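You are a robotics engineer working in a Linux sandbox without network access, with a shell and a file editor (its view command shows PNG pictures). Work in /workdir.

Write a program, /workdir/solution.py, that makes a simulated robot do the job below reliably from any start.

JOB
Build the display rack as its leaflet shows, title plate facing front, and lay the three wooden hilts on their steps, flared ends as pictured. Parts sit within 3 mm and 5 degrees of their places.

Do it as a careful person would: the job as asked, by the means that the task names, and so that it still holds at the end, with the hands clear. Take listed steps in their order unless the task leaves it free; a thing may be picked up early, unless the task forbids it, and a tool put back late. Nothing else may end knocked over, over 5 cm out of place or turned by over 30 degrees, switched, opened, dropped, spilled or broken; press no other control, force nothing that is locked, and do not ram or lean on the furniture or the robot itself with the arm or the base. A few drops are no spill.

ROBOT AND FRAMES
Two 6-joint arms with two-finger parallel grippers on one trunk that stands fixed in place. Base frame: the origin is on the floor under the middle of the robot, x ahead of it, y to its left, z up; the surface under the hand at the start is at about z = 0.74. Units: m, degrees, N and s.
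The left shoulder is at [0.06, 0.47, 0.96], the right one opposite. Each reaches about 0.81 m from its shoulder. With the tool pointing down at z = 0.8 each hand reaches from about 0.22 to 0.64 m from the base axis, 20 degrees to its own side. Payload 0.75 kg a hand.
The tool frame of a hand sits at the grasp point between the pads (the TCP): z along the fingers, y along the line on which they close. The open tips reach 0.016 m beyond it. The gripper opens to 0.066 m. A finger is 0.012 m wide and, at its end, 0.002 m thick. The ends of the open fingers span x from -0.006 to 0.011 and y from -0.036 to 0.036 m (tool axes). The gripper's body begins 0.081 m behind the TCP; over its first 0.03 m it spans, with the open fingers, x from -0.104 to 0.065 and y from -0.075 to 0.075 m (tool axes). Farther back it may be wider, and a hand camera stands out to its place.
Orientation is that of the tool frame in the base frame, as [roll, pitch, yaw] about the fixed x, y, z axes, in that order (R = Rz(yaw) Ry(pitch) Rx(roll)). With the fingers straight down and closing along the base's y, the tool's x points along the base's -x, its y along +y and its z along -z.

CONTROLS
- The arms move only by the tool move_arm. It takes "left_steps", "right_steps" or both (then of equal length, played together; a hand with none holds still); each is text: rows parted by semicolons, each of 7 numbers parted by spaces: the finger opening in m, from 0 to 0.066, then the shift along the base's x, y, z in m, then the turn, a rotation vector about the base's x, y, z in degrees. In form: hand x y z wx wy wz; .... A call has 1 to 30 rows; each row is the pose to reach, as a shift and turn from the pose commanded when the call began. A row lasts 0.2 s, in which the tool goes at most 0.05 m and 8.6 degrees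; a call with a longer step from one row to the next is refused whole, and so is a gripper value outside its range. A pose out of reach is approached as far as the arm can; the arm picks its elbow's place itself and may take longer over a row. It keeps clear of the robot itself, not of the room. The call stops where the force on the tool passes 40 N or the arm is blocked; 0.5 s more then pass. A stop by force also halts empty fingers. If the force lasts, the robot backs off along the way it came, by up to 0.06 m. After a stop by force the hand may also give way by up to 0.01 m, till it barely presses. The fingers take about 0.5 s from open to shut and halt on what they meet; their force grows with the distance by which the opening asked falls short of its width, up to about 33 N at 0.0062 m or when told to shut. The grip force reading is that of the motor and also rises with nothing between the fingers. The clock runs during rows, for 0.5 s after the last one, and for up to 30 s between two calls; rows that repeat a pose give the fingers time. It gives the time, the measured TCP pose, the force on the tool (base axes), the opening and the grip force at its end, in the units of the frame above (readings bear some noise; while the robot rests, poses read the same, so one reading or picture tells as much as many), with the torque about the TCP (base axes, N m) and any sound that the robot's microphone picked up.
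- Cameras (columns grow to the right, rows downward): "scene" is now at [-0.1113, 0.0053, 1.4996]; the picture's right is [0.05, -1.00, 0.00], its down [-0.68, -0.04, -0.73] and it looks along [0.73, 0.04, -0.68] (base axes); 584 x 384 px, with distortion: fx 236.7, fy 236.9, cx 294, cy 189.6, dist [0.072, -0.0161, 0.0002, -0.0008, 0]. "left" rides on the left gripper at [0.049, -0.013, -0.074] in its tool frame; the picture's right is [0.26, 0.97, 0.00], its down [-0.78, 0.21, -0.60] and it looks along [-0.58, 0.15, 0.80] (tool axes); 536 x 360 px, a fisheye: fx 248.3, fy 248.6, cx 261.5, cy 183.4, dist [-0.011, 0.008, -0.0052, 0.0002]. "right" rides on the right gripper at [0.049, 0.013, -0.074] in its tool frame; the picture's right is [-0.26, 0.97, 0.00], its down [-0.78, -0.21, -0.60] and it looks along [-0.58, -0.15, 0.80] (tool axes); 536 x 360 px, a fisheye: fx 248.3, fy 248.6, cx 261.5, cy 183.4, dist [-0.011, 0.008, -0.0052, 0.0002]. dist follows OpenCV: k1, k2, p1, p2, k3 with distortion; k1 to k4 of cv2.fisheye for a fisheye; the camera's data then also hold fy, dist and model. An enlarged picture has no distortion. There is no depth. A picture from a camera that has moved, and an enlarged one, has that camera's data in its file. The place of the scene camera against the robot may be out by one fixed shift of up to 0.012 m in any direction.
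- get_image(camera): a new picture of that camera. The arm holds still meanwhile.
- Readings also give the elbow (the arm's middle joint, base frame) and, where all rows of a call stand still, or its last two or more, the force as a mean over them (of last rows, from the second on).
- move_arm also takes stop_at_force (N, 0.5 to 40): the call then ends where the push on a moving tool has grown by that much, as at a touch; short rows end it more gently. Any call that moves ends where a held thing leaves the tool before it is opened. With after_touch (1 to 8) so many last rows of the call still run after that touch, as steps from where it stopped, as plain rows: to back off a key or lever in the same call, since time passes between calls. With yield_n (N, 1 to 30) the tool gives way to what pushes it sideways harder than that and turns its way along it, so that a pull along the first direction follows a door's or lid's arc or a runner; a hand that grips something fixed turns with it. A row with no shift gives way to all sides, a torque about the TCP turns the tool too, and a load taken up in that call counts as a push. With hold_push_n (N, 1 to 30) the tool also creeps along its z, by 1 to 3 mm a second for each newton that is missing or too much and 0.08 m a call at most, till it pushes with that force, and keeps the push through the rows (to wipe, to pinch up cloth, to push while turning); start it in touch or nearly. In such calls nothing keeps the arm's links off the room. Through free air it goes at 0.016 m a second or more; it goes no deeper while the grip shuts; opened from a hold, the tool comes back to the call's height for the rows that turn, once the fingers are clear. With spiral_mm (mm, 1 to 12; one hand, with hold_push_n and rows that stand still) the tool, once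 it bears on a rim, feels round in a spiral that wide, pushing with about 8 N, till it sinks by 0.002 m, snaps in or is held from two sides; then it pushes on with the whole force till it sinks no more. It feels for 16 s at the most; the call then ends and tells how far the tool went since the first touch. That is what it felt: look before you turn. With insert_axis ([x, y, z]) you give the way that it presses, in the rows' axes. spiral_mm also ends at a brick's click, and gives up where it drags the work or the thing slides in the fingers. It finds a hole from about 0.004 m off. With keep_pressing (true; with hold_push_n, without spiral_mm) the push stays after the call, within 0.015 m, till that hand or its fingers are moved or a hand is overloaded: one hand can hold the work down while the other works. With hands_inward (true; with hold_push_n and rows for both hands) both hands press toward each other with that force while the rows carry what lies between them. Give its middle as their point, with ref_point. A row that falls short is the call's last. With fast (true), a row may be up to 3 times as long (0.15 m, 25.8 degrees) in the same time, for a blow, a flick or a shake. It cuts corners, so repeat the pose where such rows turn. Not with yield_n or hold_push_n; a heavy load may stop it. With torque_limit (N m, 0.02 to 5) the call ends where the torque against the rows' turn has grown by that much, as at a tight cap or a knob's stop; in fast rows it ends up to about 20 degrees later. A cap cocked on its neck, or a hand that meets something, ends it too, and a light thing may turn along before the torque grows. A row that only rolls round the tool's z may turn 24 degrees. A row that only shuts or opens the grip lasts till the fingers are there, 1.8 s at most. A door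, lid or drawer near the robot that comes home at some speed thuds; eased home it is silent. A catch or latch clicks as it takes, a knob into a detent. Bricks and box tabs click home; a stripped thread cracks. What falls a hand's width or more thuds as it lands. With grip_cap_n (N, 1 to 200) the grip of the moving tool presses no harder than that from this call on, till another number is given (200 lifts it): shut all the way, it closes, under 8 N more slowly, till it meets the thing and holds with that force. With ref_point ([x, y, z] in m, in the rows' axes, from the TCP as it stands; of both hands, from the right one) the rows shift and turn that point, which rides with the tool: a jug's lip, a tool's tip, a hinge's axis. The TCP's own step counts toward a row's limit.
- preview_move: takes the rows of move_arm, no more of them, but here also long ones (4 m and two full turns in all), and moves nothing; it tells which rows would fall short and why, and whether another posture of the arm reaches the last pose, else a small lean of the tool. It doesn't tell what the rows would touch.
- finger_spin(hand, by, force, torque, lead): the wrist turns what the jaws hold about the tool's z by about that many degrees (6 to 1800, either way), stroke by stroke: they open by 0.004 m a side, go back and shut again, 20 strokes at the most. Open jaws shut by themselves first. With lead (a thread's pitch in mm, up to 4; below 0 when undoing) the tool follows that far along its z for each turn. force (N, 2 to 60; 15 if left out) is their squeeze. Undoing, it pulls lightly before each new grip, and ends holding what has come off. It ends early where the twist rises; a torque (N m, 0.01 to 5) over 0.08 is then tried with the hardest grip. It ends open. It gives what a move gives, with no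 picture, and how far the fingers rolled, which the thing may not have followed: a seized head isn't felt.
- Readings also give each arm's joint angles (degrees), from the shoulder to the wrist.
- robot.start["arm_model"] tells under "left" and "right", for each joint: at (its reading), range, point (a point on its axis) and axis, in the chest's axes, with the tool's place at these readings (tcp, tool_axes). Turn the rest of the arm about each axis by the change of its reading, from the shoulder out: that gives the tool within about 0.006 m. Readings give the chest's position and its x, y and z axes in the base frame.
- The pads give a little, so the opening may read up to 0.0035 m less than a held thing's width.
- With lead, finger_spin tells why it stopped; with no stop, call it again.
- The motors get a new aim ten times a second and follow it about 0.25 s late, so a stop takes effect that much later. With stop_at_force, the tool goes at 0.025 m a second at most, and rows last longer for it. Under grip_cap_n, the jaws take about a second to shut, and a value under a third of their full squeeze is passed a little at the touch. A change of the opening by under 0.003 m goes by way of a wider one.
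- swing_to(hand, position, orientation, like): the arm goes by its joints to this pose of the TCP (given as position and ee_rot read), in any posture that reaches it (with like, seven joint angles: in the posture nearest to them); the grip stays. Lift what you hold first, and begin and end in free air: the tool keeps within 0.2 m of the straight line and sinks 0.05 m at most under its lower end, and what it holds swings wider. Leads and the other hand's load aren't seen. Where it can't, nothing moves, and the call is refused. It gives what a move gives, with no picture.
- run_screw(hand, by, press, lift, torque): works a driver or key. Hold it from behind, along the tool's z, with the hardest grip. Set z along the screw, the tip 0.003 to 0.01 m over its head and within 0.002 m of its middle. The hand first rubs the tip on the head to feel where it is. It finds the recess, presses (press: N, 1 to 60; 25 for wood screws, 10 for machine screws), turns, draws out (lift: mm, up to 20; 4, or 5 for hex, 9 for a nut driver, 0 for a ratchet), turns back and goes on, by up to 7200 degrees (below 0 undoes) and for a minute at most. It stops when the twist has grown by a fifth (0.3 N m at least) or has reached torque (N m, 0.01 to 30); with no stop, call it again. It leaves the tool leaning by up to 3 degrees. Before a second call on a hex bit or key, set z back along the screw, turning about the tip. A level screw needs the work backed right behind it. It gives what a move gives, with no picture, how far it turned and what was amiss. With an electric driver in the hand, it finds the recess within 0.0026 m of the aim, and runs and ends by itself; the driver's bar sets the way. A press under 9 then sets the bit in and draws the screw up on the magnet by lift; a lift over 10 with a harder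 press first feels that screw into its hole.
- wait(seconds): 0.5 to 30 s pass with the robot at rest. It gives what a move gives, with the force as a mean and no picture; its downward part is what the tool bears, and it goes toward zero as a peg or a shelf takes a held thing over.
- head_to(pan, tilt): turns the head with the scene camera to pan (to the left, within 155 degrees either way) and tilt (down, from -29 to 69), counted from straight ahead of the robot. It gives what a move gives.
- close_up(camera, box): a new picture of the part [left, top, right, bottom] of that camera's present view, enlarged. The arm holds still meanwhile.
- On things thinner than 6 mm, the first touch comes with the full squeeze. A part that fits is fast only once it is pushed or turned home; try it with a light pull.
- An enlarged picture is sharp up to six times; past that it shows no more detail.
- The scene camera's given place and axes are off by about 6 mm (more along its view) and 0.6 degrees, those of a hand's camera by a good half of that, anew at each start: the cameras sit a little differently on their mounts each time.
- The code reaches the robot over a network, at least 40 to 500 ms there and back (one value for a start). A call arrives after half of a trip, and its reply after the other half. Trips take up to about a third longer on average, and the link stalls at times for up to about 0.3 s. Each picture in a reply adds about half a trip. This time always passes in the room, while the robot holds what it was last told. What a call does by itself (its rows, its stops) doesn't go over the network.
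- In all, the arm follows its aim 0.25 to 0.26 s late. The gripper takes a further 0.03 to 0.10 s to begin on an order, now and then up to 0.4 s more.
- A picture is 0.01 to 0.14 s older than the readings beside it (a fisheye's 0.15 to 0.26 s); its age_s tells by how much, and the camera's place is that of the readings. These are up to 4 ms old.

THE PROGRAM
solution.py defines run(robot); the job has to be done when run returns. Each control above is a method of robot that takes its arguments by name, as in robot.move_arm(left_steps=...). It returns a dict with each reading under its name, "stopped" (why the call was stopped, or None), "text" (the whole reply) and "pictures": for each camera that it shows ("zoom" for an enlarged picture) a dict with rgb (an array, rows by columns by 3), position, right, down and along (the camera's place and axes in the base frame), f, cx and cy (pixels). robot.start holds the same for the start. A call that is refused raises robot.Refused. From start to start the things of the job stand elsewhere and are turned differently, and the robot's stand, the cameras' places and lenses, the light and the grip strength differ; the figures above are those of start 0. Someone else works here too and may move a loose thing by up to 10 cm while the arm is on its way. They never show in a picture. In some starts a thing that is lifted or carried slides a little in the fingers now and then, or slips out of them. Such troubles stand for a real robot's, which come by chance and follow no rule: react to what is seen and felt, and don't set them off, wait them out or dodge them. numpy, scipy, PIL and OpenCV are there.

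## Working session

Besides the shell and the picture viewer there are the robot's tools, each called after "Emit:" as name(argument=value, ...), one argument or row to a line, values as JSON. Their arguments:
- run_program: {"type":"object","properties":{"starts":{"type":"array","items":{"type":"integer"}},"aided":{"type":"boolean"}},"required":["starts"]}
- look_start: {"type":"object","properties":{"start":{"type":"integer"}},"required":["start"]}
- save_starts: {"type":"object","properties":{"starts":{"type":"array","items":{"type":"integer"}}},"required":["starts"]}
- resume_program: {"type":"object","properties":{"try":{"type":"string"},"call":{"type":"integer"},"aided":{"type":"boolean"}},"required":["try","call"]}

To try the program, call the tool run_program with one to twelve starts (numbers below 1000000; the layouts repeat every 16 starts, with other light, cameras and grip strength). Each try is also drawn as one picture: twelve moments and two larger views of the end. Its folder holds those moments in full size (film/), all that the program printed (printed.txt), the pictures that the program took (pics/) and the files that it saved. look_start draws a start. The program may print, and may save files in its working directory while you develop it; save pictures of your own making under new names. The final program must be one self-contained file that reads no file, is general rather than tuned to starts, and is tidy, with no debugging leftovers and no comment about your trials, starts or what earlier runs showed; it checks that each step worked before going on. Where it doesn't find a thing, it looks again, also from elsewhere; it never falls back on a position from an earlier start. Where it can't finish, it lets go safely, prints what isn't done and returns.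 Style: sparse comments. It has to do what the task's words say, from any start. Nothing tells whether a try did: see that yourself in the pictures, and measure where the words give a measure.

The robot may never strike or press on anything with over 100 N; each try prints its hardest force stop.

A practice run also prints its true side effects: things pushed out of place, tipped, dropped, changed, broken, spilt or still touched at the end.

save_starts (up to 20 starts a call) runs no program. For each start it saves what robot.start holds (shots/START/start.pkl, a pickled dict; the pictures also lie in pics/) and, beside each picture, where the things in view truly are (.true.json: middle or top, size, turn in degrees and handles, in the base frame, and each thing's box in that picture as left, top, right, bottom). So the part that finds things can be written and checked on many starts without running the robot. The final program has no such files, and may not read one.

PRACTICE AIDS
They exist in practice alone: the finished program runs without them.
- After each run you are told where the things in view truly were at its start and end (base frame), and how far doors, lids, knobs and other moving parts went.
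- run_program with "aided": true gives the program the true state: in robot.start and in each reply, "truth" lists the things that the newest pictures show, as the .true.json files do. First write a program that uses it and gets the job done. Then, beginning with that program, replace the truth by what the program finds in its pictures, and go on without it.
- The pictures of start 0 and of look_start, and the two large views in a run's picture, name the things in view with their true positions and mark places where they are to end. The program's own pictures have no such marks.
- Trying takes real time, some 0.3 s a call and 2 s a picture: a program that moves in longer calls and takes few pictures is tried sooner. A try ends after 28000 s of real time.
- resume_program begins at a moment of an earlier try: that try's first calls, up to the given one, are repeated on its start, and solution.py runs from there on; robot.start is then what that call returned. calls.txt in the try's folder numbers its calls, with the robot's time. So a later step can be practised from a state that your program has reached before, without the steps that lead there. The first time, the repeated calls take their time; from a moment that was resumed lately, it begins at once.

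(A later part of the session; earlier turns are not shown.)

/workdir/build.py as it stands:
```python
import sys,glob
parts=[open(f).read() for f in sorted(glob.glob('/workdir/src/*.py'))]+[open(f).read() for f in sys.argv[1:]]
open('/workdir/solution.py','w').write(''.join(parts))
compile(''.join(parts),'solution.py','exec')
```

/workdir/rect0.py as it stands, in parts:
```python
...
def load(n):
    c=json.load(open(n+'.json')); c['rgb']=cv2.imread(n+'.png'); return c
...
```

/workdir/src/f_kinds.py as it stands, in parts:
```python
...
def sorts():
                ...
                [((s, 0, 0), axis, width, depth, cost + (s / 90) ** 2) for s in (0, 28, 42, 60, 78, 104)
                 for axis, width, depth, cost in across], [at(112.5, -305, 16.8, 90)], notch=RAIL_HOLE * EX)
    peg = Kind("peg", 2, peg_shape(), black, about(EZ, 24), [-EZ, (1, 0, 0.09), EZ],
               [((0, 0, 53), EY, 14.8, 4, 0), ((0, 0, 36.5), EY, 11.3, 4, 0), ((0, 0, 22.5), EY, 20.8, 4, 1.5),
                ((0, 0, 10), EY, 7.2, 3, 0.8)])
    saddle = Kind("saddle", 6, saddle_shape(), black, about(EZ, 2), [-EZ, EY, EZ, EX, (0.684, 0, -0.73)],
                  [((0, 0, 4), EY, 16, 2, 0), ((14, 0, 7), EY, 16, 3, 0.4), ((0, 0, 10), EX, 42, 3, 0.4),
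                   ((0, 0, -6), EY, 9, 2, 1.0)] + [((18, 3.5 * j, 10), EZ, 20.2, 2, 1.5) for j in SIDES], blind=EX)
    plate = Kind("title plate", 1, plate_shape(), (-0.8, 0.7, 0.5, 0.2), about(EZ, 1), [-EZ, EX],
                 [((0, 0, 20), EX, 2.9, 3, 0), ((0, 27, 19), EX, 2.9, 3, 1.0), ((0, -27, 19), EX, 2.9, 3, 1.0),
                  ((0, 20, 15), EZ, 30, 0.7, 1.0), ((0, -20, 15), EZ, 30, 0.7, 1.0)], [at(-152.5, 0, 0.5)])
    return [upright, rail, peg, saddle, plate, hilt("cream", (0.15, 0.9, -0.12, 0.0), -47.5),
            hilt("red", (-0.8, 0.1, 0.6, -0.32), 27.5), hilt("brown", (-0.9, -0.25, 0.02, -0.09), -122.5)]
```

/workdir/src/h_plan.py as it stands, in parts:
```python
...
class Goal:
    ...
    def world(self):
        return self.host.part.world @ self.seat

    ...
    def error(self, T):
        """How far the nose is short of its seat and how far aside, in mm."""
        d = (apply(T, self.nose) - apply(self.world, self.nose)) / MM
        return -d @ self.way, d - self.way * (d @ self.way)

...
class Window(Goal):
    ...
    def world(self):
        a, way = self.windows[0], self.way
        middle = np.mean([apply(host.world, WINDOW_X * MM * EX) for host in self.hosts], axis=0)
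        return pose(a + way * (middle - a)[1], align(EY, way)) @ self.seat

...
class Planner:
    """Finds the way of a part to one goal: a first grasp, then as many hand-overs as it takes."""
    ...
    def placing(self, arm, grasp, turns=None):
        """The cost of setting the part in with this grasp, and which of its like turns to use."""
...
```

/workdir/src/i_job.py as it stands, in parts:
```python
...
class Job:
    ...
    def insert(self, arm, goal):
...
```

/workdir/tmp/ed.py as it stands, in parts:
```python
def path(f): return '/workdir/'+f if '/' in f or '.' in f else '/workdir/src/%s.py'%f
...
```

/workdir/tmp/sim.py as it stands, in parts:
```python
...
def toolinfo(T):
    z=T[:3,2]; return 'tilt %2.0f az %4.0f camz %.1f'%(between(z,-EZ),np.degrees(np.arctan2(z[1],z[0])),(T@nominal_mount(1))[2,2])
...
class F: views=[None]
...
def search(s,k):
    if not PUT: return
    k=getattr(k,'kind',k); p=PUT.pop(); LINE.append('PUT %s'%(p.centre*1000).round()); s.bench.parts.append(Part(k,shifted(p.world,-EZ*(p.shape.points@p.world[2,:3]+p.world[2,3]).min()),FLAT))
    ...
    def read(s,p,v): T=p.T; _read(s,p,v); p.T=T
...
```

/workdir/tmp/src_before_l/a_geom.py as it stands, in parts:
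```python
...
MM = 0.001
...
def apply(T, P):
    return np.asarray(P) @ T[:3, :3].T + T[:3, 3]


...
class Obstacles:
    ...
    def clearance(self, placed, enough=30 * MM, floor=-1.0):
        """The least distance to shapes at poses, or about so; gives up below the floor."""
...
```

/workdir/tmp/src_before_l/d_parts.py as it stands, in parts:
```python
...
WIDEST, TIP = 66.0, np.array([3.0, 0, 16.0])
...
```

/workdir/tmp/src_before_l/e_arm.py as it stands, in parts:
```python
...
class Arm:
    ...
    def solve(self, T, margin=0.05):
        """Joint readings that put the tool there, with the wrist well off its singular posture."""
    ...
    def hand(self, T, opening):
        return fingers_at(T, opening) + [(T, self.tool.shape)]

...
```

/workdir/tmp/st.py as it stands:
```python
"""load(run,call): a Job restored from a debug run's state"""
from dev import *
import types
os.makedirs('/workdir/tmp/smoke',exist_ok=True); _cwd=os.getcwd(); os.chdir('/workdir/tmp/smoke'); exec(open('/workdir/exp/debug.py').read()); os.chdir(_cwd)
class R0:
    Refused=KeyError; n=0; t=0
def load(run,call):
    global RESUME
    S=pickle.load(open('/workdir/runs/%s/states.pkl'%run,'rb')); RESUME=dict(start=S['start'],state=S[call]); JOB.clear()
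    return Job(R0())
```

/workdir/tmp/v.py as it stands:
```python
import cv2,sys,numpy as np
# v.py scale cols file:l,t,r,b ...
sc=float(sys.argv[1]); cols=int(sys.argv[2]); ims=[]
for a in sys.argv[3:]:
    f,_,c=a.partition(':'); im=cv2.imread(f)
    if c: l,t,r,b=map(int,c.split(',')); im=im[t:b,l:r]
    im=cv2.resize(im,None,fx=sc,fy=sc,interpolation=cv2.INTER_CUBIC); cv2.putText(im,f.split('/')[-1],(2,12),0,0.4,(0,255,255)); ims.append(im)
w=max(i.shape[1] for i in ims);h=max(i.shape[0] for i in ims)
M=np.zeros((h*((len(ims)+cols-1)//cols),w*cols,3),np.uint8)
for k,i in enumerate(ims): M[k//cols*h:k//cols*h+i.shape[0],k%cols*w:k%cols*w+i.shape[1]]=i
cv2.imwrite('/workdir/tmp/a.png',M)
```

```bash
cd /workdir && awk '/===== rail/{p=1} p' runs/032_start9/trace.txt | grep -vE "prod inch|^-- state|snatch None|search " | sed -E 's/ +/ /g; s/\[ /[/g; s/q0[^|]*\|//' | grep -vE "^ look [0-9]+ [lr] q" | cut -c1-150 | head -120
```

```text
===== rail 138
 rake 138 right tilt 42 az 12 camz -0.2 [185. -369. 7.]
 look 142 r  rail m0.78 0.78/199 [-0.2 0. -0.4 -0.4 -0.1 -0.2]
 hunt 4.0s [('rail', 0.87, [185, -370, 7], 0)]
 rake 155 right tilt 42 az 12 camz -0.2 [185. -370. 7.]
 look 157 r  rail m0.79 0.79/198 [0.2 0.2 0.1 -0.3 0. -0.2]
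 hunt 2.9s [('rail', 0.87, [185, -369, 7], 0)]
 rake 170 right tilt 42 az 12 camz -0.2 [185. -369. 7.]
 look 172 r  rail m0.78 0.78/199 [0.3 0.1 0.1 -0.4 0.1 -0.2]
 hunt 4.7s [('rail', 0.87, [185, -369, 7], 0)]
 rake 185 right tilt 42 az 12 camz -0.2 [185. -369. 7.]
 look 187 r  rail m0.78 0.78/200 [0.1 0.4 0.1 -0.4 -0.1 -0.2]
 hunt 4.2s [('rail', 0.87, [182, -370, 7], 0)]
 rake 200 right tilt 40 az 12 camz -0.2 [182. -370. 7.]
 look 202 r  rail m0.78 0.78/199 [0.3 0.5 0.6 -0.2 -0.1 0.2]
 hunt 4.7s [('rail', 0.86, [180, -370, 7], 0)]
 rake 215 right tilt 38 az 12 camz -0.3 [180. -370. 7.]
 look 217 r  rail m0.77 0.77/196 [0.2 0.2 -0.2 -0.3 -0.1 -0.3]
 hunt 3.4s [('rail', 0.86, [179, -370, 7], 0)]
 rake 230 right tilt 38 az 12 camz -0.3 [179. -370. 7.]
 look 232 r  rail m0.77 0.77/195 [0.3 0.2 0.2 -0.3 0.1 -0.1]
 hunt 3.2s [('rail', 0.87, [179, -370, 7], 0)]
 rake 245 right tilt 38 az 12 camz -0.3 [179. -370. 7.]
 look 247 r  rail m0.79 0.79/188 [0.3 0.1 0.2 -0.2 0.2 -0.2]
 hunt 4.6s [('rail', 0.87, [148, -367, 7], 0)]
 look 262 r  rail m0.81 0.81/144 [0. -0.4 -1.4 0.6 -0.1 -0. ]
 look 264 r  rail m0.75 0.75/126 [0.2 0.3 0.1 -0.4 -0.1 -0.2]
 close_on 264 right rail tilt 21 az -7 camz -0.9 at [61. 1. 2.] w 25.2 centre [147.8 -367.3 5.6]
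 closed 269 width 25.4 off [1.43 0.74 0. 0.05 -0.65 0.25]
 look 272 r  rail m0.50 0.50/162 [0.5 0.8 0.1 -0.7 -0. -0.5]
 shifted in hand m0.63 [1.5 -0.8 -2.6 -5.1 -0.8 -0.2]
 hand_over 272 [-224. 52. 220.] tilt 74 az 104 camz -0.8
 look 276 r  rail m0.87 0.87/163 [-0.4 -0.4 -1.1 -1.2 -1.1 0.3]
 look 279 l  rail m0.59 0.84/85 [-0.3 1.7 0.6 -0.1 0.1 -0.5]
 look 282 l  rail m0.46 0.62/144 [0.5 -0.6 -0.3 -0.9 2. 1. ]
 close_on 282 left rail tilt 83 az -96 camz -0.5 at [-0. 0. -0.] w 24 centre [-222.2 55.5 220.8]
 closed 287 width 23.6 off [0.35 1.22 2.26 -0.31 -0.04 0.59]
 look 293 l  rail m0.54 0.78/94 [0.1 0.3 -2.1 0.1 -0.6 -0. ]
 shifted in hand m0.58 [0.3 0.4 -2.3 -0.2 -0.6 -0. ]
 hand_over 293 [-240. 37. 163.] tilt 44 az -107 camz -0.9
 look 295 l  rail m0.58 0.83/96 [0. 0. -0.1 -0. -0. -0.1]
 look 298 r  rail m0.70 0.79/173 [-0.8 1.3 1.5 -0.8 0.5 -0. ]
 look 301 r  rail m0.62 0.76/187 [-0.5 0.1 0.1 -0.4 -0.2 0.1]
 close_on 301 right rail tilt 63 az 102 camz -0.9 at [-61. 1. 2.] w 25.2 centre [-239.2 32.8 164.7]
 closed 306 width 25.4 off [-0.51 0.41 -1.22 0.1 0.13 -0.06]
 look 312 r  rail m0.29 0.41/212 [-1.2 0.4 0.6 -1.1 -2. 0.3]
 shifted in hand m0.41 [-0.6 1.3 0.1 -8.1 -2. 1.3]
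 hand_over 312 [-226. 41. 192.] tilt 77 az 100 camz -0.3
 look 314 r  rail m0.62 0.62/174 [-0.3 -1.2 -2.6 -0.8 1.7 -0.9]
 shifted in hand m0.62 [-0.3 -1.2 -2.6 -0.8 1.7 -0.9]
 look 317 l  rail m0.67 0.67/123 [-0.1 0.7 0.6 -0.8 0.1 0.4]
 look 319 l  rail m0.68 0.68/122 [0.2 0.5 -0.1 -0.6 0.1 -0.2]
 close_on 319 left rail tilt 63 az -15 camz -0.7 at [42. 0. -0.] w 24 centre [-226.6 41.9 191.9]
 closed 323 width 23.5 off [0.48 -0.59 0.36 -0.15 -0.01 0.02]
 look 328 l  rail m0.69 0.69/92 [0.2 0.4 -1.2 -0.1 0.2 0.1]
 hand_over 328 [-225. 43. 192.] tilt 61 az -16 camz -0.6
 look 330 l  rail m0.67 0.67/91 [0.1 0.1 -0.1 -0.1 0. 0.2]
 look 332 r  rail m0.83 0.83/178 [-0.3 -2.1 1.4 0. -0.1 -0.1]
 look 334 r  rail m0.76 0.76/192 [0.4 0. -0. -0.3 0. -0. ]
 close_on 334 right rail tilt 74 az 100 camz -0.3 at [-61. 1. 2.] w 25.2 centre [-224.6 40.5 195.2]
 closed 338 width 25.2 off [1.07 -0.3 0.57 0.29 -0.36 -0.26]
 look 344 r  rail m0.42 0.42/206 [-0.9 -0.2 -1.3 -1.2 -0.2 -0.3]
 shifted in hand m0.67 [-0.1 -1.1 -2.4 -11.8 -0.1 -0. ]
 hand_over 344 [-225. 43. 192.] tilt 79 az 98 camz -0.3
 look 346 r  rail m0.68 0.68/175 [0.1 -0. 0. -0.4 -0.1 0. ]
 look 349 l  rail m0.68 0.68/123 [0.1 0.7 0.9 -1.6 0.5 0.1]
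 look 352 l  rail m0.73 0.73/116 [-0. -0.1 -0.5 -1. -0.1 -0. ]
 close_on 352 left rail tilt 67 az -14 camz -0.6 at [42. 0. -0.] w 24 centre [-224.7 40.1 188.4]
 closed 356 width 23.4 off [0.83 -0.3 -0.37 0.08 -0.28 0.14]
 look 361 l  rail m0.68 0.68/92 [0.1 0.7 -2. -0.4 -0.2 -0.5]
 shifted in hand m0.74 [-0. 0.9 -2.3 -1. -0.4 -0.6]
 hand_over 361 [-225. 43. 192.] tilt 61 az -15 camz -0.6
 look 363 l  rail m0.73 0.73/93 [0. 0. -0.1 -0.1 0.1 0.1]
 look 365 r  rail m0.81 0.81/171 [-0.7 -2. 1.5 1.6 0.2 0.1]
 look 368 r  rail m0.78 0.78/190 [-0.5 0.2 -0. 0.6 -0.1 -0.2]
 close_on 368 right rail tilt 76 az 99 camz -0.3 at [-61. 1. 2.] w 25.2 centre [-225.2 40.1 196. ]
 closed 372 width 25.3 off [0.27 -0.51 0.55 -0.05 -0.04 -0.19]
 look 378 r  rail m0.43 0.43/204 [-1.1 0.3 -1.6 -0.9 -0.2 0.2]
 shifted in hand m0.66 [-0. -0.5 -2.7 -11. -0.1 0.4]
 hand_over 378 [-225. 43. 192.] tilt 79 az 98 camz -0.3
 look 380 r  rail m0.67 0.67/175 [0.1 -0.4 -0. -0.6 -0.1 -0.2]
 look 383 l  rail m0.70 0.70/123 [0. 0.3 1.7 -1.6 0.2 0. ]
 look 386 l  rail m0.74 0.74/121 [0.1 0. -0.1 -1.2 -0.2 -0.2]
 close_on 386 left rail tilt 66 az -15 camz -0.6 at [42. 0. -0.] w 24 centre [-223.6 39.1 187.3]
 closed 390 width 22.9 off [0.73 -1.01 -0.43 0.01 0.02 0.03]
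 look 395 l  rail m0.69 0.69/90 [0.1 0.3 -2. -0.4 -0.2 0. ]
 shifted in hand m0.73 [0.2 0.4 -2.2 -1. -0.3 -0. ]
 hand_over 395 [-225. 43. 192.] tilt 61 az -15 camz -0.6
 look 397 l  rail m0.73 0.73/90 [-0. 0. -0. -0.1 -0. 0. ]
 look 399 r  rail m0.81 0.81/173 [-0.8 -1.7 1.6 1.6 0.2 -0.1]
 look 401 r  rail m0.79 0.79/191 [-0.5 0.1 0.4 0.7 -0. -0.1]
 close_on 401 right rail tilt 76 az 99 camz -0.3 at [-61. 1. 2.] w 25.2 centre [-225.5 39.3 195.1]
 closed 406 width 25.4 off [-0.82 1.75 2.68 0.24 0.15 0.09]
 look 412 r  rail m0.70 0.70/208 [-0.5 -1. 0.2 0. -0.4 -0.3]
 set_in 412 rail right tilt 31 az 64 camz -0.5 [20. 62. 37. 25. 59. -79.]
 look 416 r  rail m0.76 0.70/208 0.83/156 0.79/114 [-0.2 0.2 0.1 -0.8 0.3 0.1] | host 0.77/507 [14. -70.4 19. ] roll -0.6 | host 0.81/473 [14.4 69.6 1
 look 421 r  rail m0.75 0.69/207 0.83/157 0.75/82 [0.1 -0.1 -0.3 -0.2 0.1 -0.1] | host 0.77/509 [14.1 -70.4 18.9] roll -0.6 | host 0.81/475 [14.6 69.5
 inch 422 h 4.5->5.4 aim [-0.7 -0. -0.4] plan [0. -0. -0.] err [-0.6 -0.1 -2.6] rot [-0.3 -0.4 0. ] F [-8. -1. 1.]
 inch 423 h 2.0->1.6 aim [-0.2 -0. -0.1] plan [-0. -0. -0.] err [0.3 0. 0.8] rot [-0.3 -0.6 0.1] F [-12. -1. 1.]
 PUSH 424 h -4.0->-2.8 aim [0. 0. -0.] plan [0. 0. 0.] err [-0. -0. -0.2] rot [-0.3 -0.5 0.1] F [-11. -3. 2.]
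 PUSH 425 h -6.5->-4.6 aim [0. 0. -0.] plan [-0. -0. -0.] err [1.7 -0. -0.2] rot [-0.3 -0.6 -0.1] F [-13. -2. 0.]
 PUSH 426 h -9.0->-5.1 aim [0. 0. -0.] plan [-0. 0. 0.] err [2. -0. -0.6] rot [-0.4 -0.7 -0.1] F [-3. -2. 2.]
 STIR 427 h -9.3 err [1.3 -0.1 -1.5] F [-6. -1. 2.]
 PUSH 428 h -12.0->-9.5 aim [-0. 0. -0.] plan [-0. 0. 0.] err [0.9 -0. -1.2] rot [-0. -0.4 -0.1] F [-7. -1. 2.]
 STIR 429 h -9.6 err [1.5 -0.1 -1.9] F [-5. -2. 1.]
 look 434 r  rail m0.68 0.62/175 0.76/136 0.67/69 [-0.1 -0.1 2.1 -3.4 -1.6 -0.5] | host 0.25/503 [13.2 -71.4 20.2] roll -1.2 | host 0.81/469 [14.4 69.
 shifted in hand m0.68 [-0.1 -0.1 2.1 -3.4 -1.6 -0.5]
 look 439 r  rail m0.68 0.62/180 0.75/162 0.69/85 [-0.2 -0.9 -3.1 -4.6 2.3 -0.6] | host 0.77/523 [13.5 -70.8 19.1] roll -0.8 | host 0.82/476 [14.5 69.
 shifted in hand m0.75 [-0.2 -1.2 -3.1 -7.5 2.3 -0.6]
 look 444 r  rail m0.76 0.72/180 0.83/164 0.74/79 [0.1 0. -0.3 -1. 0.1 0.1] | host 0.78/511 [13.5 -70.6 19.1] roll -0.6 | host 0.82/468 [14.5 69.2 18.
 inch 445 h 4.5->5.4 aim [-0. -0. -1.2] plan [-0. -0. -0.] err [1.4 0. 0.6] rot [0.1 -0.7 0.1] F [-10. -2. 0.]
 inch 446 h 2.0->1.8 aim [0.5 -0. -1. ] plan [0. -0. -0.] err [0.5 0.1 1.8] rot [0.1 -0.8 0.2] F [-14. -2. 1.]
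 PUSH 447 h -4.0->-3.2 aim [0.6 -0. -0.8] plan [0. 0. 0.] err [1.3 0. 0.2] rot [0. -0.8 0.1] F [-13. -3. 1.]
 PUSH 448 h -6.5->-3.3 aim [0.6 -0. -0.8] plan [-0. 0. 0.] err [2.1 -0.2 -5.6] rot [-0. -0.5 -0.2] F [11. 0. 0.]
 STIR 449 h -3.7 err [2.7 -0. -0.5] F [-6. -2. 0.]
 look 454 r  rail m0.74 0.69/178 0.80/164 0.75/91 [0. 0.7 1.6 -0.9 -1.4 0.7] | host 0.78/506 [13.4 -70.4 19.1] roll -0.7 | host 0.82/469 [14.5 69.2 18
 shifted in hand m0.74 [0. 0.7 1.6 -0.9 -1.4 0.7]
 look 459 r  rail m0.75 0.69/178 0.83/167 0.73/78 [0.1 0.1 -0.1 -0.4 0. 0.1] | host 0.77/516 [13.4 -70.5 19. ] roll -0.6 | host 0.82/466 [14.6 69.2 18
 inch 460 h 4.5->5.2 aim [0.6 0. 0.4] plan [0. 0. 0.] err [0.8 0.2 4.3] rot [0.1 -0.6 -0.2] F [-12. -2. 1.]
 inch 461 h 2.0->0.7 aim [1.1 0. 0.7] plan [0.1 -0. -0. ] err [2.9 0.4 11.9] rot [0.1 -1.6 -0.2] F [-4. -0. 3.]
```

```bash
cd /workdir && rm -f tmp/a.png && ls runs/032_start9 | grep -E "o_0(14|15|25)" | tr '\n' ' '; ./py - <<'E'
import pickle,numpy as np
for run,(a,b) in (('032_start9',(142,151)),('032_start9',(247,256))):
  for n,name,k,o in pickle.load(open('runs/%s/log.pkl'%run,'rb')):
    if a<=n<=b and 'right_position' in o: print(n,name,np.round(o['right_position'],4),o['right_contact_force'],o['right_joint angles'],k.get('right_steps','').split(';')[-1][:40])
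E
./py tmp/v.py 1 2 runs/032_start9/o_0144.jpg runs/032_start9/o_0249.jpg runs/032_start9/o_0344.jpg runs/032_start9/o_0412.jpg
```

```text
o_0142.jpg o_0144.jpg o_0157.jpg o_0159.jpg 143 move_arm [ 0.7671 -0.3202  0.8038] [-14.0, -3.6, 1.9] [11.8, 65.2, 0.0, 40.7, 1.4, 30.8, 3.3] 0.000000 0.027446 0.006687 -0.039822 0.1
145 move_arm [ 0.7701 -0.3242  0.7868] [0.6, 0.6, 2.2] [11.4, 67.4, 0.0, 40.0, 1.8, 28.5, 2.4] 0.000000 0.002533 -0.008940 -0.022874 -0
146 move_arm [ 0.7022 -0.3359  0.7812] [7.6, 1.3, -4.2] [11.7, 55.6, 0.0, 59.6, 0.8, 33.5, 3.4] 0.000000 -0.065114 -0.006457 0.013510 -2
147 move_arm [ 0.7038 -0.3372  0.838 ] [5.3, 1.6, -4.6] [11.4, 50.3, 0.0, 58.8, 1.4, 39.3, 2.9] 0.000000 0.002048 -0.005386 0.059091 0.2
148 move_arm [ 0.7034 -0.3374  0.8381] [3.8, 1.2, -3.5] [11.4, 50.3, 0.0, 58.7, 1.4, 39.5, 2.9] 0.030000 0.000000 0.000000 0.000000 0.00
149 move_arm [ 0.2479 -0.5417  1.1121] [3.5, -2.1, 3.4] [-37.1, -30.1, 0.0, 109.6, 16.7, 100.9, -105.1] 0.030000 -0.465930 -0.202243 0.246467 -1
248 move_arm [ 0.7561 -0.3258  0.8037] [-14.1, -3.2, 1.4] [11.5, 64.0, 0.0, 41.3, 1.3, 35.8, 2.8] 0.000000 0.025904 -0.001638 -0.040616 -0
250 move_arm [ 0.7567 -0.3256  0.7829] [-12.7, -2.8, 4.2] [11.5, 66.2, 0.0, 41.0, 1.2, 33.5, 3.1] 0.000000 -0.000848 0.006429 -0.022705 0.
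251 move_arm [ 0.6925 -0.3375  0.7836] [10.6, 1.6, -2.8] [11.7, 54.2, 0.0, 61.2, 1.0, 35.4, 3.3] 0.000000 -0.064056 -0.013848 0.013127 -2
252 move_arm [ 0.6922 -0.337   0.8341] [1.5, 0.1, -4.9] [11.7, 49.5, 0.0, 60.1, 0.8, 41.5, 3.8] 0.000000 0.001558 0.000684 0.058794 0.17
253 move_arm [ 0.6925 -0.3369  0.8367] [-1.0, -0.5, -2.7] [11.7, 49.5, 0.0, 59.6, 0.8, 42.2, 3.8] 0.030000 0.000000 0.000000 0.000000 0.00
254 move_arm [ 0.2469 -0.5416  1.1119] [3.5, -0.8, 2.9] [-37.1, -30.2, 0.0, 109.7, 16.4, 101.0, -104.8] 0.030000 -0.453499 -0.206247 0.247018 -1
```

View /workdir/tmp/a.png

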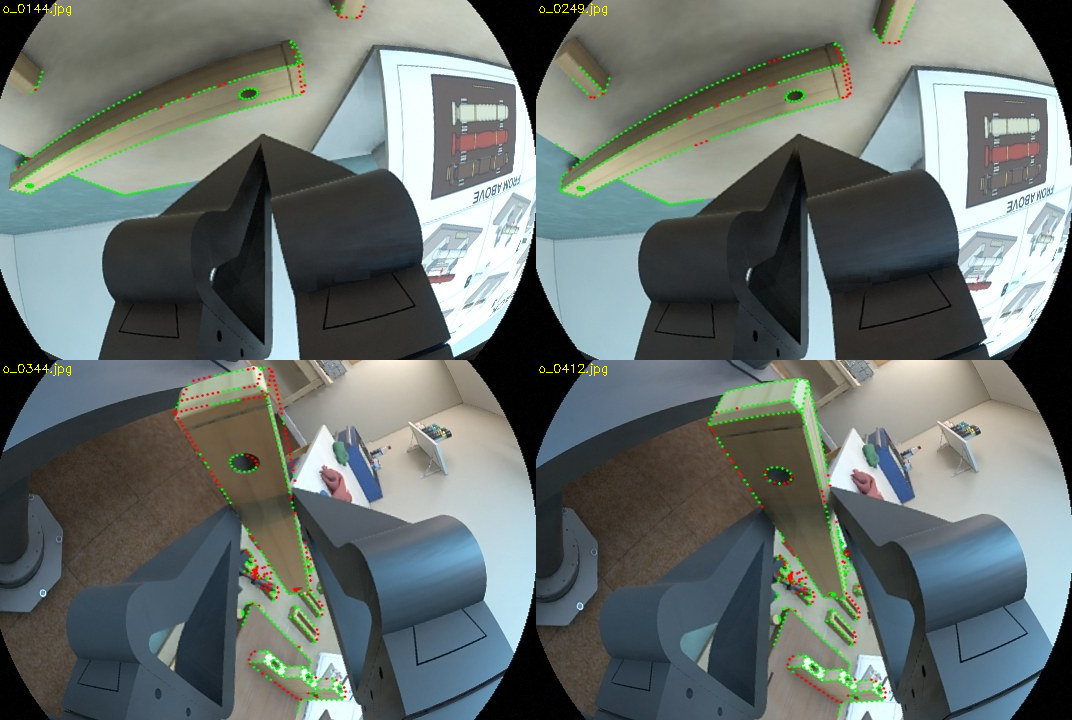

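```bash
cd /workdir && for r in 032_start41 032_start57; do echo "## $r"; awk '/===== title/{p=1} /===== cream/{p=0} p' runs/$r/trace.txt | grep -E "hunt|read|rake|close_on|set_in|result|NOT|TROUBLE|snatch|state" | sed -E 's/ +/ /g; s/\[ /[/g; s/title plate//' | cut -c1-110 | head -48 | awk '/^-- state/{printf "[%s]",$3; next} {print}'; done; ./py - <<'E'
import glob,cv2,numpy as np
ims=[]
for r in ('032_start41','032_start57'):
    for f in sorted(glob.glob('runs/%s/o_*.jpg'%r)):
        im=cv2.imread(f)
        if im.shape[1]==584: ims.append(cv2.resize(im[140:240,200:390],None,fx=2,fy=2)); print(f)
ims=[ims[0],ims[1],ims[-1]]
cv2.imwrite('tmp/a.png',np.hstack(ims))
E
```

```text
## 032_start41
[752] close_on 759 right  tilt 30 az 91 camz -1.0 at [0. 27. 19.] w 2.9 centre [-153. -0.3 15.4]
 TROUBLE 768 the  slipped out [0.1, 24.8]
 hunt 2.0s [('', 0.92, [-128, 0, 1], 90)]
[777] snatch None
 rake 777 right tilt 6 az 86 camz -0.9 [-128. 0. 1.]
 hunt 2.0s [('', 0.9, [-129, -18, 1], 90)]
[794] snatch None
 rake 794 right tilt 6 az 85 camz -0.9 [-129. -18. 1.]
 hunt 2.0s [('', 0.81, [-128, -36, 1], 90)]
[811] close_on 817 right  tilt 1 az -44 camz -0.8 at [2. -20. 15.] w 30 centre [-130.2 -36.3 0.9]
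[825] close_on 832 left  tilt 62 az -108 camz -0.7 at [-1. 22. 15.] w 30 centre [-226.5 34.8 150.5]
[842] close_on 849 right  tilt 65 az 33 camz -0.6 at [0. 0. 20.] w 2.9 centre [-218.3 28.2 147.2]
[859] set_in 859  right tilt 15 az 91 camz -0.9 [39. 65. 33. 13. 72. 130.]
 result [0.02 0.5 0.22 -0.22 -0.61 -0.26] merit 0.81
 read 0.003 0.003
[887] close_on 891 right  tilt 16 az 85 camz -0.6 at [0. 27. 19.] w 2.9 centre [-82.8 0.6 25.8]
[899] close_on 906 left  tilt 64 az -117 camz -0.9 at [1. -22. 15.] w 30 centre [-230.2 34.5 152.1]
[915] close_on 922 right  tilt 33 az 133 camz -0.8 at [0. 27. 19.] w 2.9 centre [-229.7 42. 148.4]
[931] set_in 931  right tilt 30 az 90 camz -0.4 [38. 62. 45. 29. 56. -61.]
 result [0.66 0.41 -0.01 -0.33 -1.05 0.13] merit 0.76
 read 0.003 0.186
[967] snatch None
 rake 967 right tilt 16 az 43 camz -0.6 [-82. 0. 26.]
 hunt 2.9s [('', 0.66, [-97, 1, 34], 0)]
[982] hunt 0.4s []
 NOT AS EXPECTED 1.3724990170658293e-05
 hunt 2.3s []
[991] close_on 997 right  tilt 32 az 84 camz -1.0 at [0. 27. 19.] w 2.9 centre [-84.8 -0.3 26.8]
[1004] set_in 1004  right tilt 30 az 90 camz -1.0 [37. 60. 48. 30. 55. 118.]
 result [0.67 0.35 0.09 -0.36 -1.5 -0.01] merit 0.79
 read 0.012 0.168
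[1018] snatch None
## 032_start57
[690] close_on 695 right  tilt 15 az 91 camz -0.9 at [0. 0. 20.] w 2.9 centre [-152.6 0.4 14.7]
 TROUBLE 703 the  slipped out [0.0, 29.5]
 hunt 0.1s [('', 0.61, [-154, 0, 15], 0)]
[712] hunt 0.3s []
 NOT AS EXPECTED 0.0024814048656342947
 hunt 2.2s [('', 0.91, [-143, 0, 15], 0)]
[723] close_on 728 right  tilt 14 az 92 camz -0.9 at [0. 0. 20.] w 2.9 centre [-146.9 0. 21.9]
[735][740][746] set_in 747  right tilt 17 az 96 camz -0.9 [39. 67. 31. 16. 72. 127.]
 result [0.24 0.07 0.35 -0.56 -0.96 -0.26] merit 0.80
 read 0.196 0.004
runs/032_start41/o_0887.jpg
runs/032_start41/o_0967.jpg
runs/032_start41/o_1018.jpg
runs/032_start41/o_1059.jpg
runs/032_start41/o_1101.jpg
runs/032_start41/o_1143.jpg
runs/032_start57/o_0813.jpg
```

View /workdir/tmp/a.png

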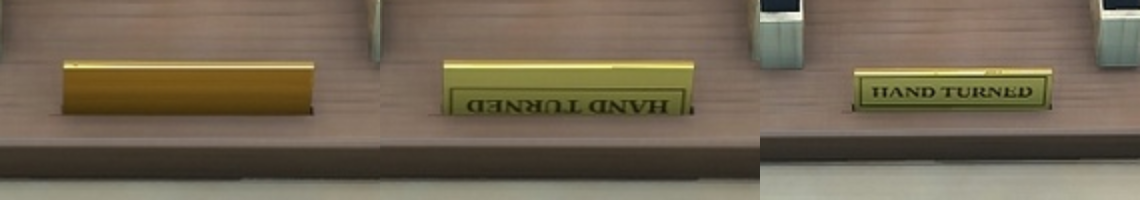

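```bash
cd /workdir && awk '/===== left saddle of step 3/{p=1} p' runs/032_start57/trace.txt | grep -E "state|close_on|put_down" | head -5 | cut -c1-130; grep -E "^-- state|put_down|TROUBLE" runs/032_start9/trace.txt | tail -12 | tr '\n' ';'; echo; awk '/===== rail/{exit} {print}' runs/032_start57/trace.txt | grep -E "state|close_on|set_in|hand_over|SOUND" | cut -c1-120; awk '/inch 461/{p=1} p' runs/032_start9/trace.txt | grep -E "inch|PUSH|STIR|shifted|TROUBLE" | head -24 | sed -E 's/ +/ /g; s/\[ /[/g; s/plan \[[^]]*\]//' | cut -c1-130
cat > tmp/t4.py <<'E'
import sys,re; sys.path.insert(0,'tmp')
from st import *
for run in ('032_start57','032_start41'):
    n=int(re.search(r'state (\d+) left saddle of step 3',open('runs/%s/trace.txt'%run).read()).group(1))
    j=load(run,n); g=j.goals[8]; arm=j.arms[1]; P=Planner(j.bench,j.arms,g); print(run,n,np.degrees(arm.error[6:12]).round(1),(arm.error[:3]*1000).round())
    for gr in g.kind.grasps:
      for S in g.kind.turns:
        T=g.world@S@gr.T; q=arm.solve(T,0)
        if q is not None and T[2,2]<0.1:
            room=P.scene.clearance(arm.hand(T,gr.opening-4))*1000
            if room>-3: print('  %.1f'%P.placing(arm,gr,[S])[0],(apply(S@gr.T,TIP*MM)*1000).round(),toolinfo(T),np.degrees(q).round(),'room %.1f'%room)
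E
./py build.py; ./py tmp/t4.py
```

```text
-- state 243 left saddle of step 3 t=421
 close_on 248 left saddle tilt  2 az   87 camz -0.8 at [ 0.  0. 10.] w 42 centre [-151.5  183.    16.2]
-- state 255 left saddle of step 3 t=444
 put_down 255
-- state 268 left saddle of step 3 t=468
-- state 395 rail t=847;-- state 412 rail t=878; TROUBLE 474 the right arm can't get there in a straight line [23.1, 36.9];-- state 474 rail t=961;-- state 490 rail t=1004;-- state 506 rail t=1034;-- state 523 rail t=1076;-- state 539 rail t=1105;-- state 556 rail t=1147;-- state 572 rail t=1178; TROUBLE 588 the rail isn't in place [37.1, 23.3]; put_down 588;
-- state 24 right upright t=74
 close_on 28 left upright tilt 45 az    0 camz -0.2 at [43.  0. 69.] w 19 centre [ 58.7 285.4  52.9]
-- state 35 right upright t=92
 hand_over 35 [-226.    3.  143.] tilt 33 az    4 camz -0.6
 close_on 42 right upright tilt 35 az    3 camz -0.7 at [-49.   0.  14.] w 19 centre [-235.3   26.8  172.3]
-- state 52 right upright t=126
 set_in 52 right upright right tilt 45 az    0 camz -1.0 [ 45.  49.  78. -61.  34. -84.]
-- state 76 left upright t=154
 close_on 82 left upright tilt 60 az   -0 camz 0.1 at [-14.   0.  24.] w 19 centre [ 58.5 215.1  53.1]
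-- state 90 left upright t=185
 set_in 90 left upright left tilt 60 az    0 camz 0.1 [ 50.  66.  48. -70.  46.  98.]
-- state 114 right saddle of step 3 t=211
 close_on 121 right saddle tilt 45 az   20 camz -1.0 at [-14.   0.   7.] w 16 centre [-154.4   68.2   15. ]
-- state 128 right saddle of step 3 t=240
 set_in 128 right saddle of step 3 right tilt 45 az   -1 camz -1.0 [  39.   54.   50.  -39.   45. -116.]
-- state 152 right saddle of step 2 t=267
 close_on 159 left saddle tilt  1 az  -96 camz -0.8 at [18. -5. 10.] w 20.2 centre [-20.4 449.6  -4. ]
-- state 166 right saddle of step 2 t=297
 hand_over 166 [-243.   31.  130.] tilt 48 az -114 camz -0.6
 close_on 173 right saddle tilt 46 az  104 camz -0.6 at [-14.   0.   7.] w 16 centre [-247.9   28.   132. ]
-- state 182 right saddle of step 2 t=328
 set_in 182 right saddle of step 2 right tilt 31 az    0 camz -1.0 [  40.   51.   55.  -23.   51. -127.]
-- state 207 right saddle of step 1 t=363
 close_on 212 right saddle tilt 30 az   94 camz -1.0 at [-14.   0.   7.] w 16 centre [-140.   120.3   15.9]
-- state 219 right saddle of step 1 t=389
 set_in 219 right saddle of step 1 right tilt 31 az   -1 camz -1.0 [  43.   46.   71.  -30.   44. -114.]
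-- state 243 left saddle of step 3 t=421
 close_on 248 left saddle tilt  2 az   87 camz -0.8 at [ 0.  0. 10.] w 42 centre [-151.5  183.    16.2]
-- state 255 left saddle of step 3 t=444
-- state 268 left saddle of step 3 t=468
 close_on 272 left saddle tilt 31 az -119 camz -0.4 at [ 0. -0. 10.] w 42 centre [-84.1 308.1  14.8]
-- state 279 left saddle of step 3 t=491
-- state 291 left saddle of step 3 t=505
 close_on 295 left saddle tilt  1 az   19 camz -0.8 at [-14.   0.   7.] w 16 centre [-82.1 309.9  15.4]
-- state 302 left saddle of step 3 t=528
-- state 314 left saddle of step 3 t=541
 close_on 319 left saddle tilt 30 az  -94 camz -1.0 at [ 0.  0. 10.] w 42 centre [-81.1 309.3  16.2]
-- state 326 left saddle of step 3 t=568
-- state 339 left saddle of step 3 t=584
 close_on 344 left saddle tilt 30 az  -93 camz -1.0 at [ 0.  0. 10.] w 42 centre [-80.3 309.5  16.1]
-- state 352 left saddle of step 3 t=612
-- state 365 left saddle of step 3 t=629
 close_on 369 left saddle tilt  1 az   97 camz -0.8 at [-14.   0.   7.] w 16 centre [-80.8 308.3  16. ]
-- state 377 left saddle of step 3 t=654
-- state 389 left saddle of step 3 t=666
 close_on 393 left saddle tilt  1 az   16 camz -0.8 at [-14.   0.   7.] w 16 centre [-83.6 309.6  15.4]
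-- state 400 left saddle of step 3 t=691
-- state 412 left saddle of step 3 t=704
 close_on 417 left saddle tilt 30 az  -94 camz -1.0 at [ 0.  0. 10.] w 42 centre [-81.2 309.9  16.2]
-- state 425 left saddle of step 3 t=733
-- state 438 left saddle of step 3 t=749
 close_on 442 left saddle tilt  1 az   17 camz -0.8 at [-14.   0.   7.] w 16 centre [-81.9 308.5  15.4]
-- state 449 left saddle of step 3 t=773
-- state 461 left saddle of step 3 t=786
 close_on 466 left saddle tilt 30 az  -94 camz -1.0 at [ 0.  0. 10.] w 42 centre [-82.  309.9  16.2]
-- state 473 left saddle of step 3 t=815
-- state 486 left saddle of step 3 t=830
 close_on 491 left saddle tilt 30 az  -93 camz -1.0 at [ 0.  0. 10.] w 42 centre [-81.  309.6  16. ]
-- state 498 left saddle of step 3 t=858
-- state 511 left saddle of step 3 t=874
 close_on 515 left saddle tilt  1 az   23 camz -0.8 at [-14.   0.   7.] w 16 centre [-82.4 308.7  15.4]
-- state 522 left saddle of step 3 t=897
-- state 534 left saddle of step 3 t=910
 close_on 539 left saddle tilt 30 az  -92 camz -1.0 at [ 0.  0. 10.] w 42 centre [-81.4 310.9  16.1]
-- state 551 left saddle of step 2 t=942
 close_on 557 left saddle tilt 37 az   35 camz -1.0 at [17. -4. 10.] w 22.2 centre [ 50.9 462.7  -4.4]
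-- state 576 left saddle of step 2 t=984
 close_on 580 left saddle tilt 45 az   -0 camz -1.0 at [-14.   0.   7.] w 16 centre [-80.8 308.6  15. ]
-- state 587 left saddle of step 2 t=1010
 set_in 587 left saddle of step 2 left tilt 45 az    1 camz -1.0 [  48.   65.   34.  -41.   56. -113.]
-- state 611 left saddle of step 1 t=1041
 close_on 615 left saddle tilt 14 az    1 camz -0.9 at [-18.  -4.  10.] w 20.2 centre [-130.5  164.1   10.4]
-- state 622 left saddle of step 1 t=1062
 hand_over 622 [-258.   27.  144.] tilt 59 az -118 camz -0.8
 close_on 629 right saddle tilt 64 az  118 camz -0.6 at [14.  0.  7.] w 16 centre [-253.    25.5  141.5]
-- state 639 left saddle of step 1 t=1100
 hand_over 639 [-253.   26.  136.] tilt 66 az  118 camz 0.1
-- state 649 left saddle of step 1 t=1122
 set_in 651 left saddle of step 1 right tilt 61 az    1 camz 0.1 [ 58.  68.  42. -68.  51.  98.]
-- state 690 title plate t=1183
 close_on 695 right title plate tilt 15 az   91 camz -0.9 at [ 0.  0. 20.] w 2.9 centre [-152.6    0.4   14.7]
-- state 712 title plate t=1213
-- state 723 title plate t=1234
 close_on 728 right title plate tilt 14 az   92 camz -0.9 at [ 0.  0. 20.] w 2.9 centre [-146.9    0.    21.9]
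-- state 735 title plate t=1257
 hand_over 735 [-262.   29.  134.] tilt 66 az  118 camz -0.8
-- state 740 title plate t=1275
 hand_over 740 [-255.   31.  136.] tilt 67 az  113 camz -0.9
-- state 746 title plate t=1296
 set_in 747 title plate right tilt 17 az   96 camz -0.9 [ 39.  67.  31.  16.  72. 127.]
-- state 813 cream hilt t=1396
 close_on 818 right cream hilt tilt 15 az   93 camz -0.9 at [-0. -6. -5.] w 33 centre [ -46.2 -309.8   22. ]
-- state 825 cream hilt t=1414
 set_in 825 cream hilt right tilt 33 az   28 camz -0.7 [ 43.  51.  60. -13.  36. 141.]
-- state 851 red hilt t=1441
 close_on 856 right red hilt tilt 34 az   61 camz -0.9 at [ 1. -5. -6.] w 33 centre [  28.  -309.2   22.2]
-- state 863 red hilt t=1458
 set_in 863 red hilt right tilt 42 az   50 camz -0.8 [ 35.  55.  50.  17.  35. 110.]
-- state 881 brown hilt t=1478
 close_on 885 right brown hilt tilt 15 az  100 camz -0.9 at [-0. -4. 22.] w 33 centre [-122.3 -309.2   22.7]
-- state 892 brown hilt t=1494
 set_in 892 brown hilt right tilt 47 az   21 camz -0.5 [ 37.  57.  43. -19.  35. 135.]
-- state 910 brown hilt t=1515
 close_on 915 right brown hilt tilt 49 az   16 camz -0.5 at [ 3. -3. 22.] w 33 centre [ 63.7   0.6 129.2]
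-- state 922 brown hilt t=1532
 set_in 922 brown hilt right tilt 47 az   21 camz -0.5 [ 37.  57.  42. -20.  36. 136.]
-- state 968 brown hilt t=1577
 close_on 972 right brown hilt tilt 44 az   17 camz -0.5 at [ 3. -3. 22.] w 33 centre [ 63.5  -0.  129.2]
-- state 979 brown hilt t=1592
 set_in 979 brown hilt right tilt 47 az   21 camz -0.5 [ 37.  57.  43. -20.  35. 136.]
-- state 997 brown hilt t=1608
 close_on 1001 right brown hilt tilt 39 az   22 camz -0.6 at [ 3. -3. 22.] w 33 centre [ 61.1   2.1 131.7]
-- state 1003 brown hilt t=1618
 close_on 1007 right brown hilt tilt 41 az   47 camz -0.7 at [ 2. -2. 21.] w 33 centre [ 60.8   1.9 132.8]
-- state 1013 brown hilt t=1630
 set_in 1013 brown hilt right tilt 53 az   40 camz -0.6 [32. 53. 53. 18. 22. 99.]
-- state 1063 brown hilt t=1675
 close_on 1068 right brown hilt tilt 49 az   37 camz -0.5 at [ 2. -2. 21.] w 33 centre [ 63.7   0.9 129.7]
-- state 1075 brown hilt t=1698
 set_in 1075 brown hilt right tilt 52 az   39 camz -0.4 [ 32.  53.  53.  14.  22. -76.]
-- state 1093 brown hilt t=1714
 close_on 1098 right brown hilt tilt 44 az   17 camz -0.5 at [ 3. -3. 22.] w 33 centre [ 63.2   0.2 128.9]
-- state 1105 brown hilt t=1737
 set_in 1105 brown hilt right tilt 47 az   21 camz -0.5 [ 37.  57.  43. -20.  35. 136.]
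-- state 1119 brown hilt t=1749
 close_on 1123 right brown hilt tilt 48 az   18 camz -0.5 at [ 3. -3. 22.] w 33 centre [ 62.3  -0.2 129.4]
-- state 1130 brown hilt t=1764
 set_in 1130 brown hilt right tilt 47 az   22 camz -0.5 [ 37.  57.  43. -19.  35. 136.]
-- state 1148 brown hilt t=1779
 close_on 1153 right brown hilt tilt 49 az   38 camz -0.5 at [ 2. -2. 21.] w 33 centre [ 62.7   1.  129.4]
-- state 1160 brown hilt t=1802
 set_in 1160 brown hilt right tilt 52 az   39 camz -0.4 [ 32.  53.  53.  14.  22. -76.]
-- state 1178 brown hilt t=1817
 close_on 1184 right brown hilt tilt 49 az   17 camz -0.5 at [ 3. -3. 22.] w 33 centre [ 62.7   1.4 129. ]
-- state 1191 brown hilt t=1841
 set_in 1191 brown hilt right tilt 47 az   21 camz -0.5 [ 37.  57.  43. -20.  34. 136.]
-- state 1241 brown hilt t=1884
 close_on 1245 right brown hilt tilt 46 az   17 camz -0.5 at [ 3. -3. 22.] w 33 centre [ 63.5  -1.9 129.2]
-- state 1252 brown hilt t=1897
 set_in 1252 brown hilt right tilt 47 az   21 camz -0.5 [ 37.  57.  43. -20.  35. 137.]
-- state 1270 brown hilt t=1913
 close_on 1274 right brown hilt tilt 41 az   19 camz -0.6 at [ 3. -3. 22.] w 33 centre [ 62.8   0.8 129.5]
-- state 1280 brown hilt t=1925
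 set_in 1280 brown hilt right tilt 47 az   21 camz -0.5 [ 37.  57.  42. -19.  35. 135.]
-- state 1335 brown hilt t=1976
 close_on 1339 right brown hilt tilt 47 az   38 camz -0.5 at [ 2. -2. 21.] w 33 centre [ 64.   -0.5 129.6]
-- state 1347 brown hilt t=1995
 set_in 1347 brown hilt right tilt 52 az   39 camz -0.4 [ 32.  53.  53.  14.  21. -76.]
 inch 461 h 2.0->0.7 aim [1.1 0. 0.7]  err [2.9 0.4 11.9] rot [0.1 -1.6 -0.2] F [-4. -0. 3.]
 inch 472 h 4.5->3.3 aim [-1.5 0.1 1.2]  err [-0.3 0.1 2.9] rot [-0.1 -0.1 -0.1] F [-0. -0. 0.]
 inch 473 h 2.0->2.1 aim [-1. 0.1 1.5]  err [4.1 0.8 23. ] rot [0.1 -1.9 -0.2] F [-19. -2. 5.]
 TROUBLE 474 the right arm can't get there in a straight line [23.1, 36.9]
 shifted in hand m0.74 [0.2 0.7 -2.2 -0.5 -0.2 -0.4]
 shifted in hand m0.65 [-0.5 -0.7 -2.3 -10.5 -0.3 0.3]
 shifted in hand m0.73 [0.2 0.5 -1.6 -1.2 -0.3 -0.2]
 shifted in hand m0.56 [-0.7 -0.6 -2.4 -5.5 -0.2 0.1]
 shifted in hand m0.68 [0.3 -0.1 -0.2 -4.6 -0. 0.2]
 shifted in hand m0.67 [-0. -1. -2.3 -11.7 -0.3 0.2]
 TROUBLE 588 the rail isn't in place [37.1, 23.3]
032_start57 243 [-0.5  0.1  0.2 -0.4 -0.7 -3. ] [ 1.  8. 10.]
032_start41 265 [-0.   0.2  0.1 -0.3 -0.6 -3.3] [-10.  -3.  15.]
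  inf [-11.   0.   6.] tilt 75 az    0 camz 0.4 [ 48.  70.  36. -84.  47. 101.] room 3.1
```

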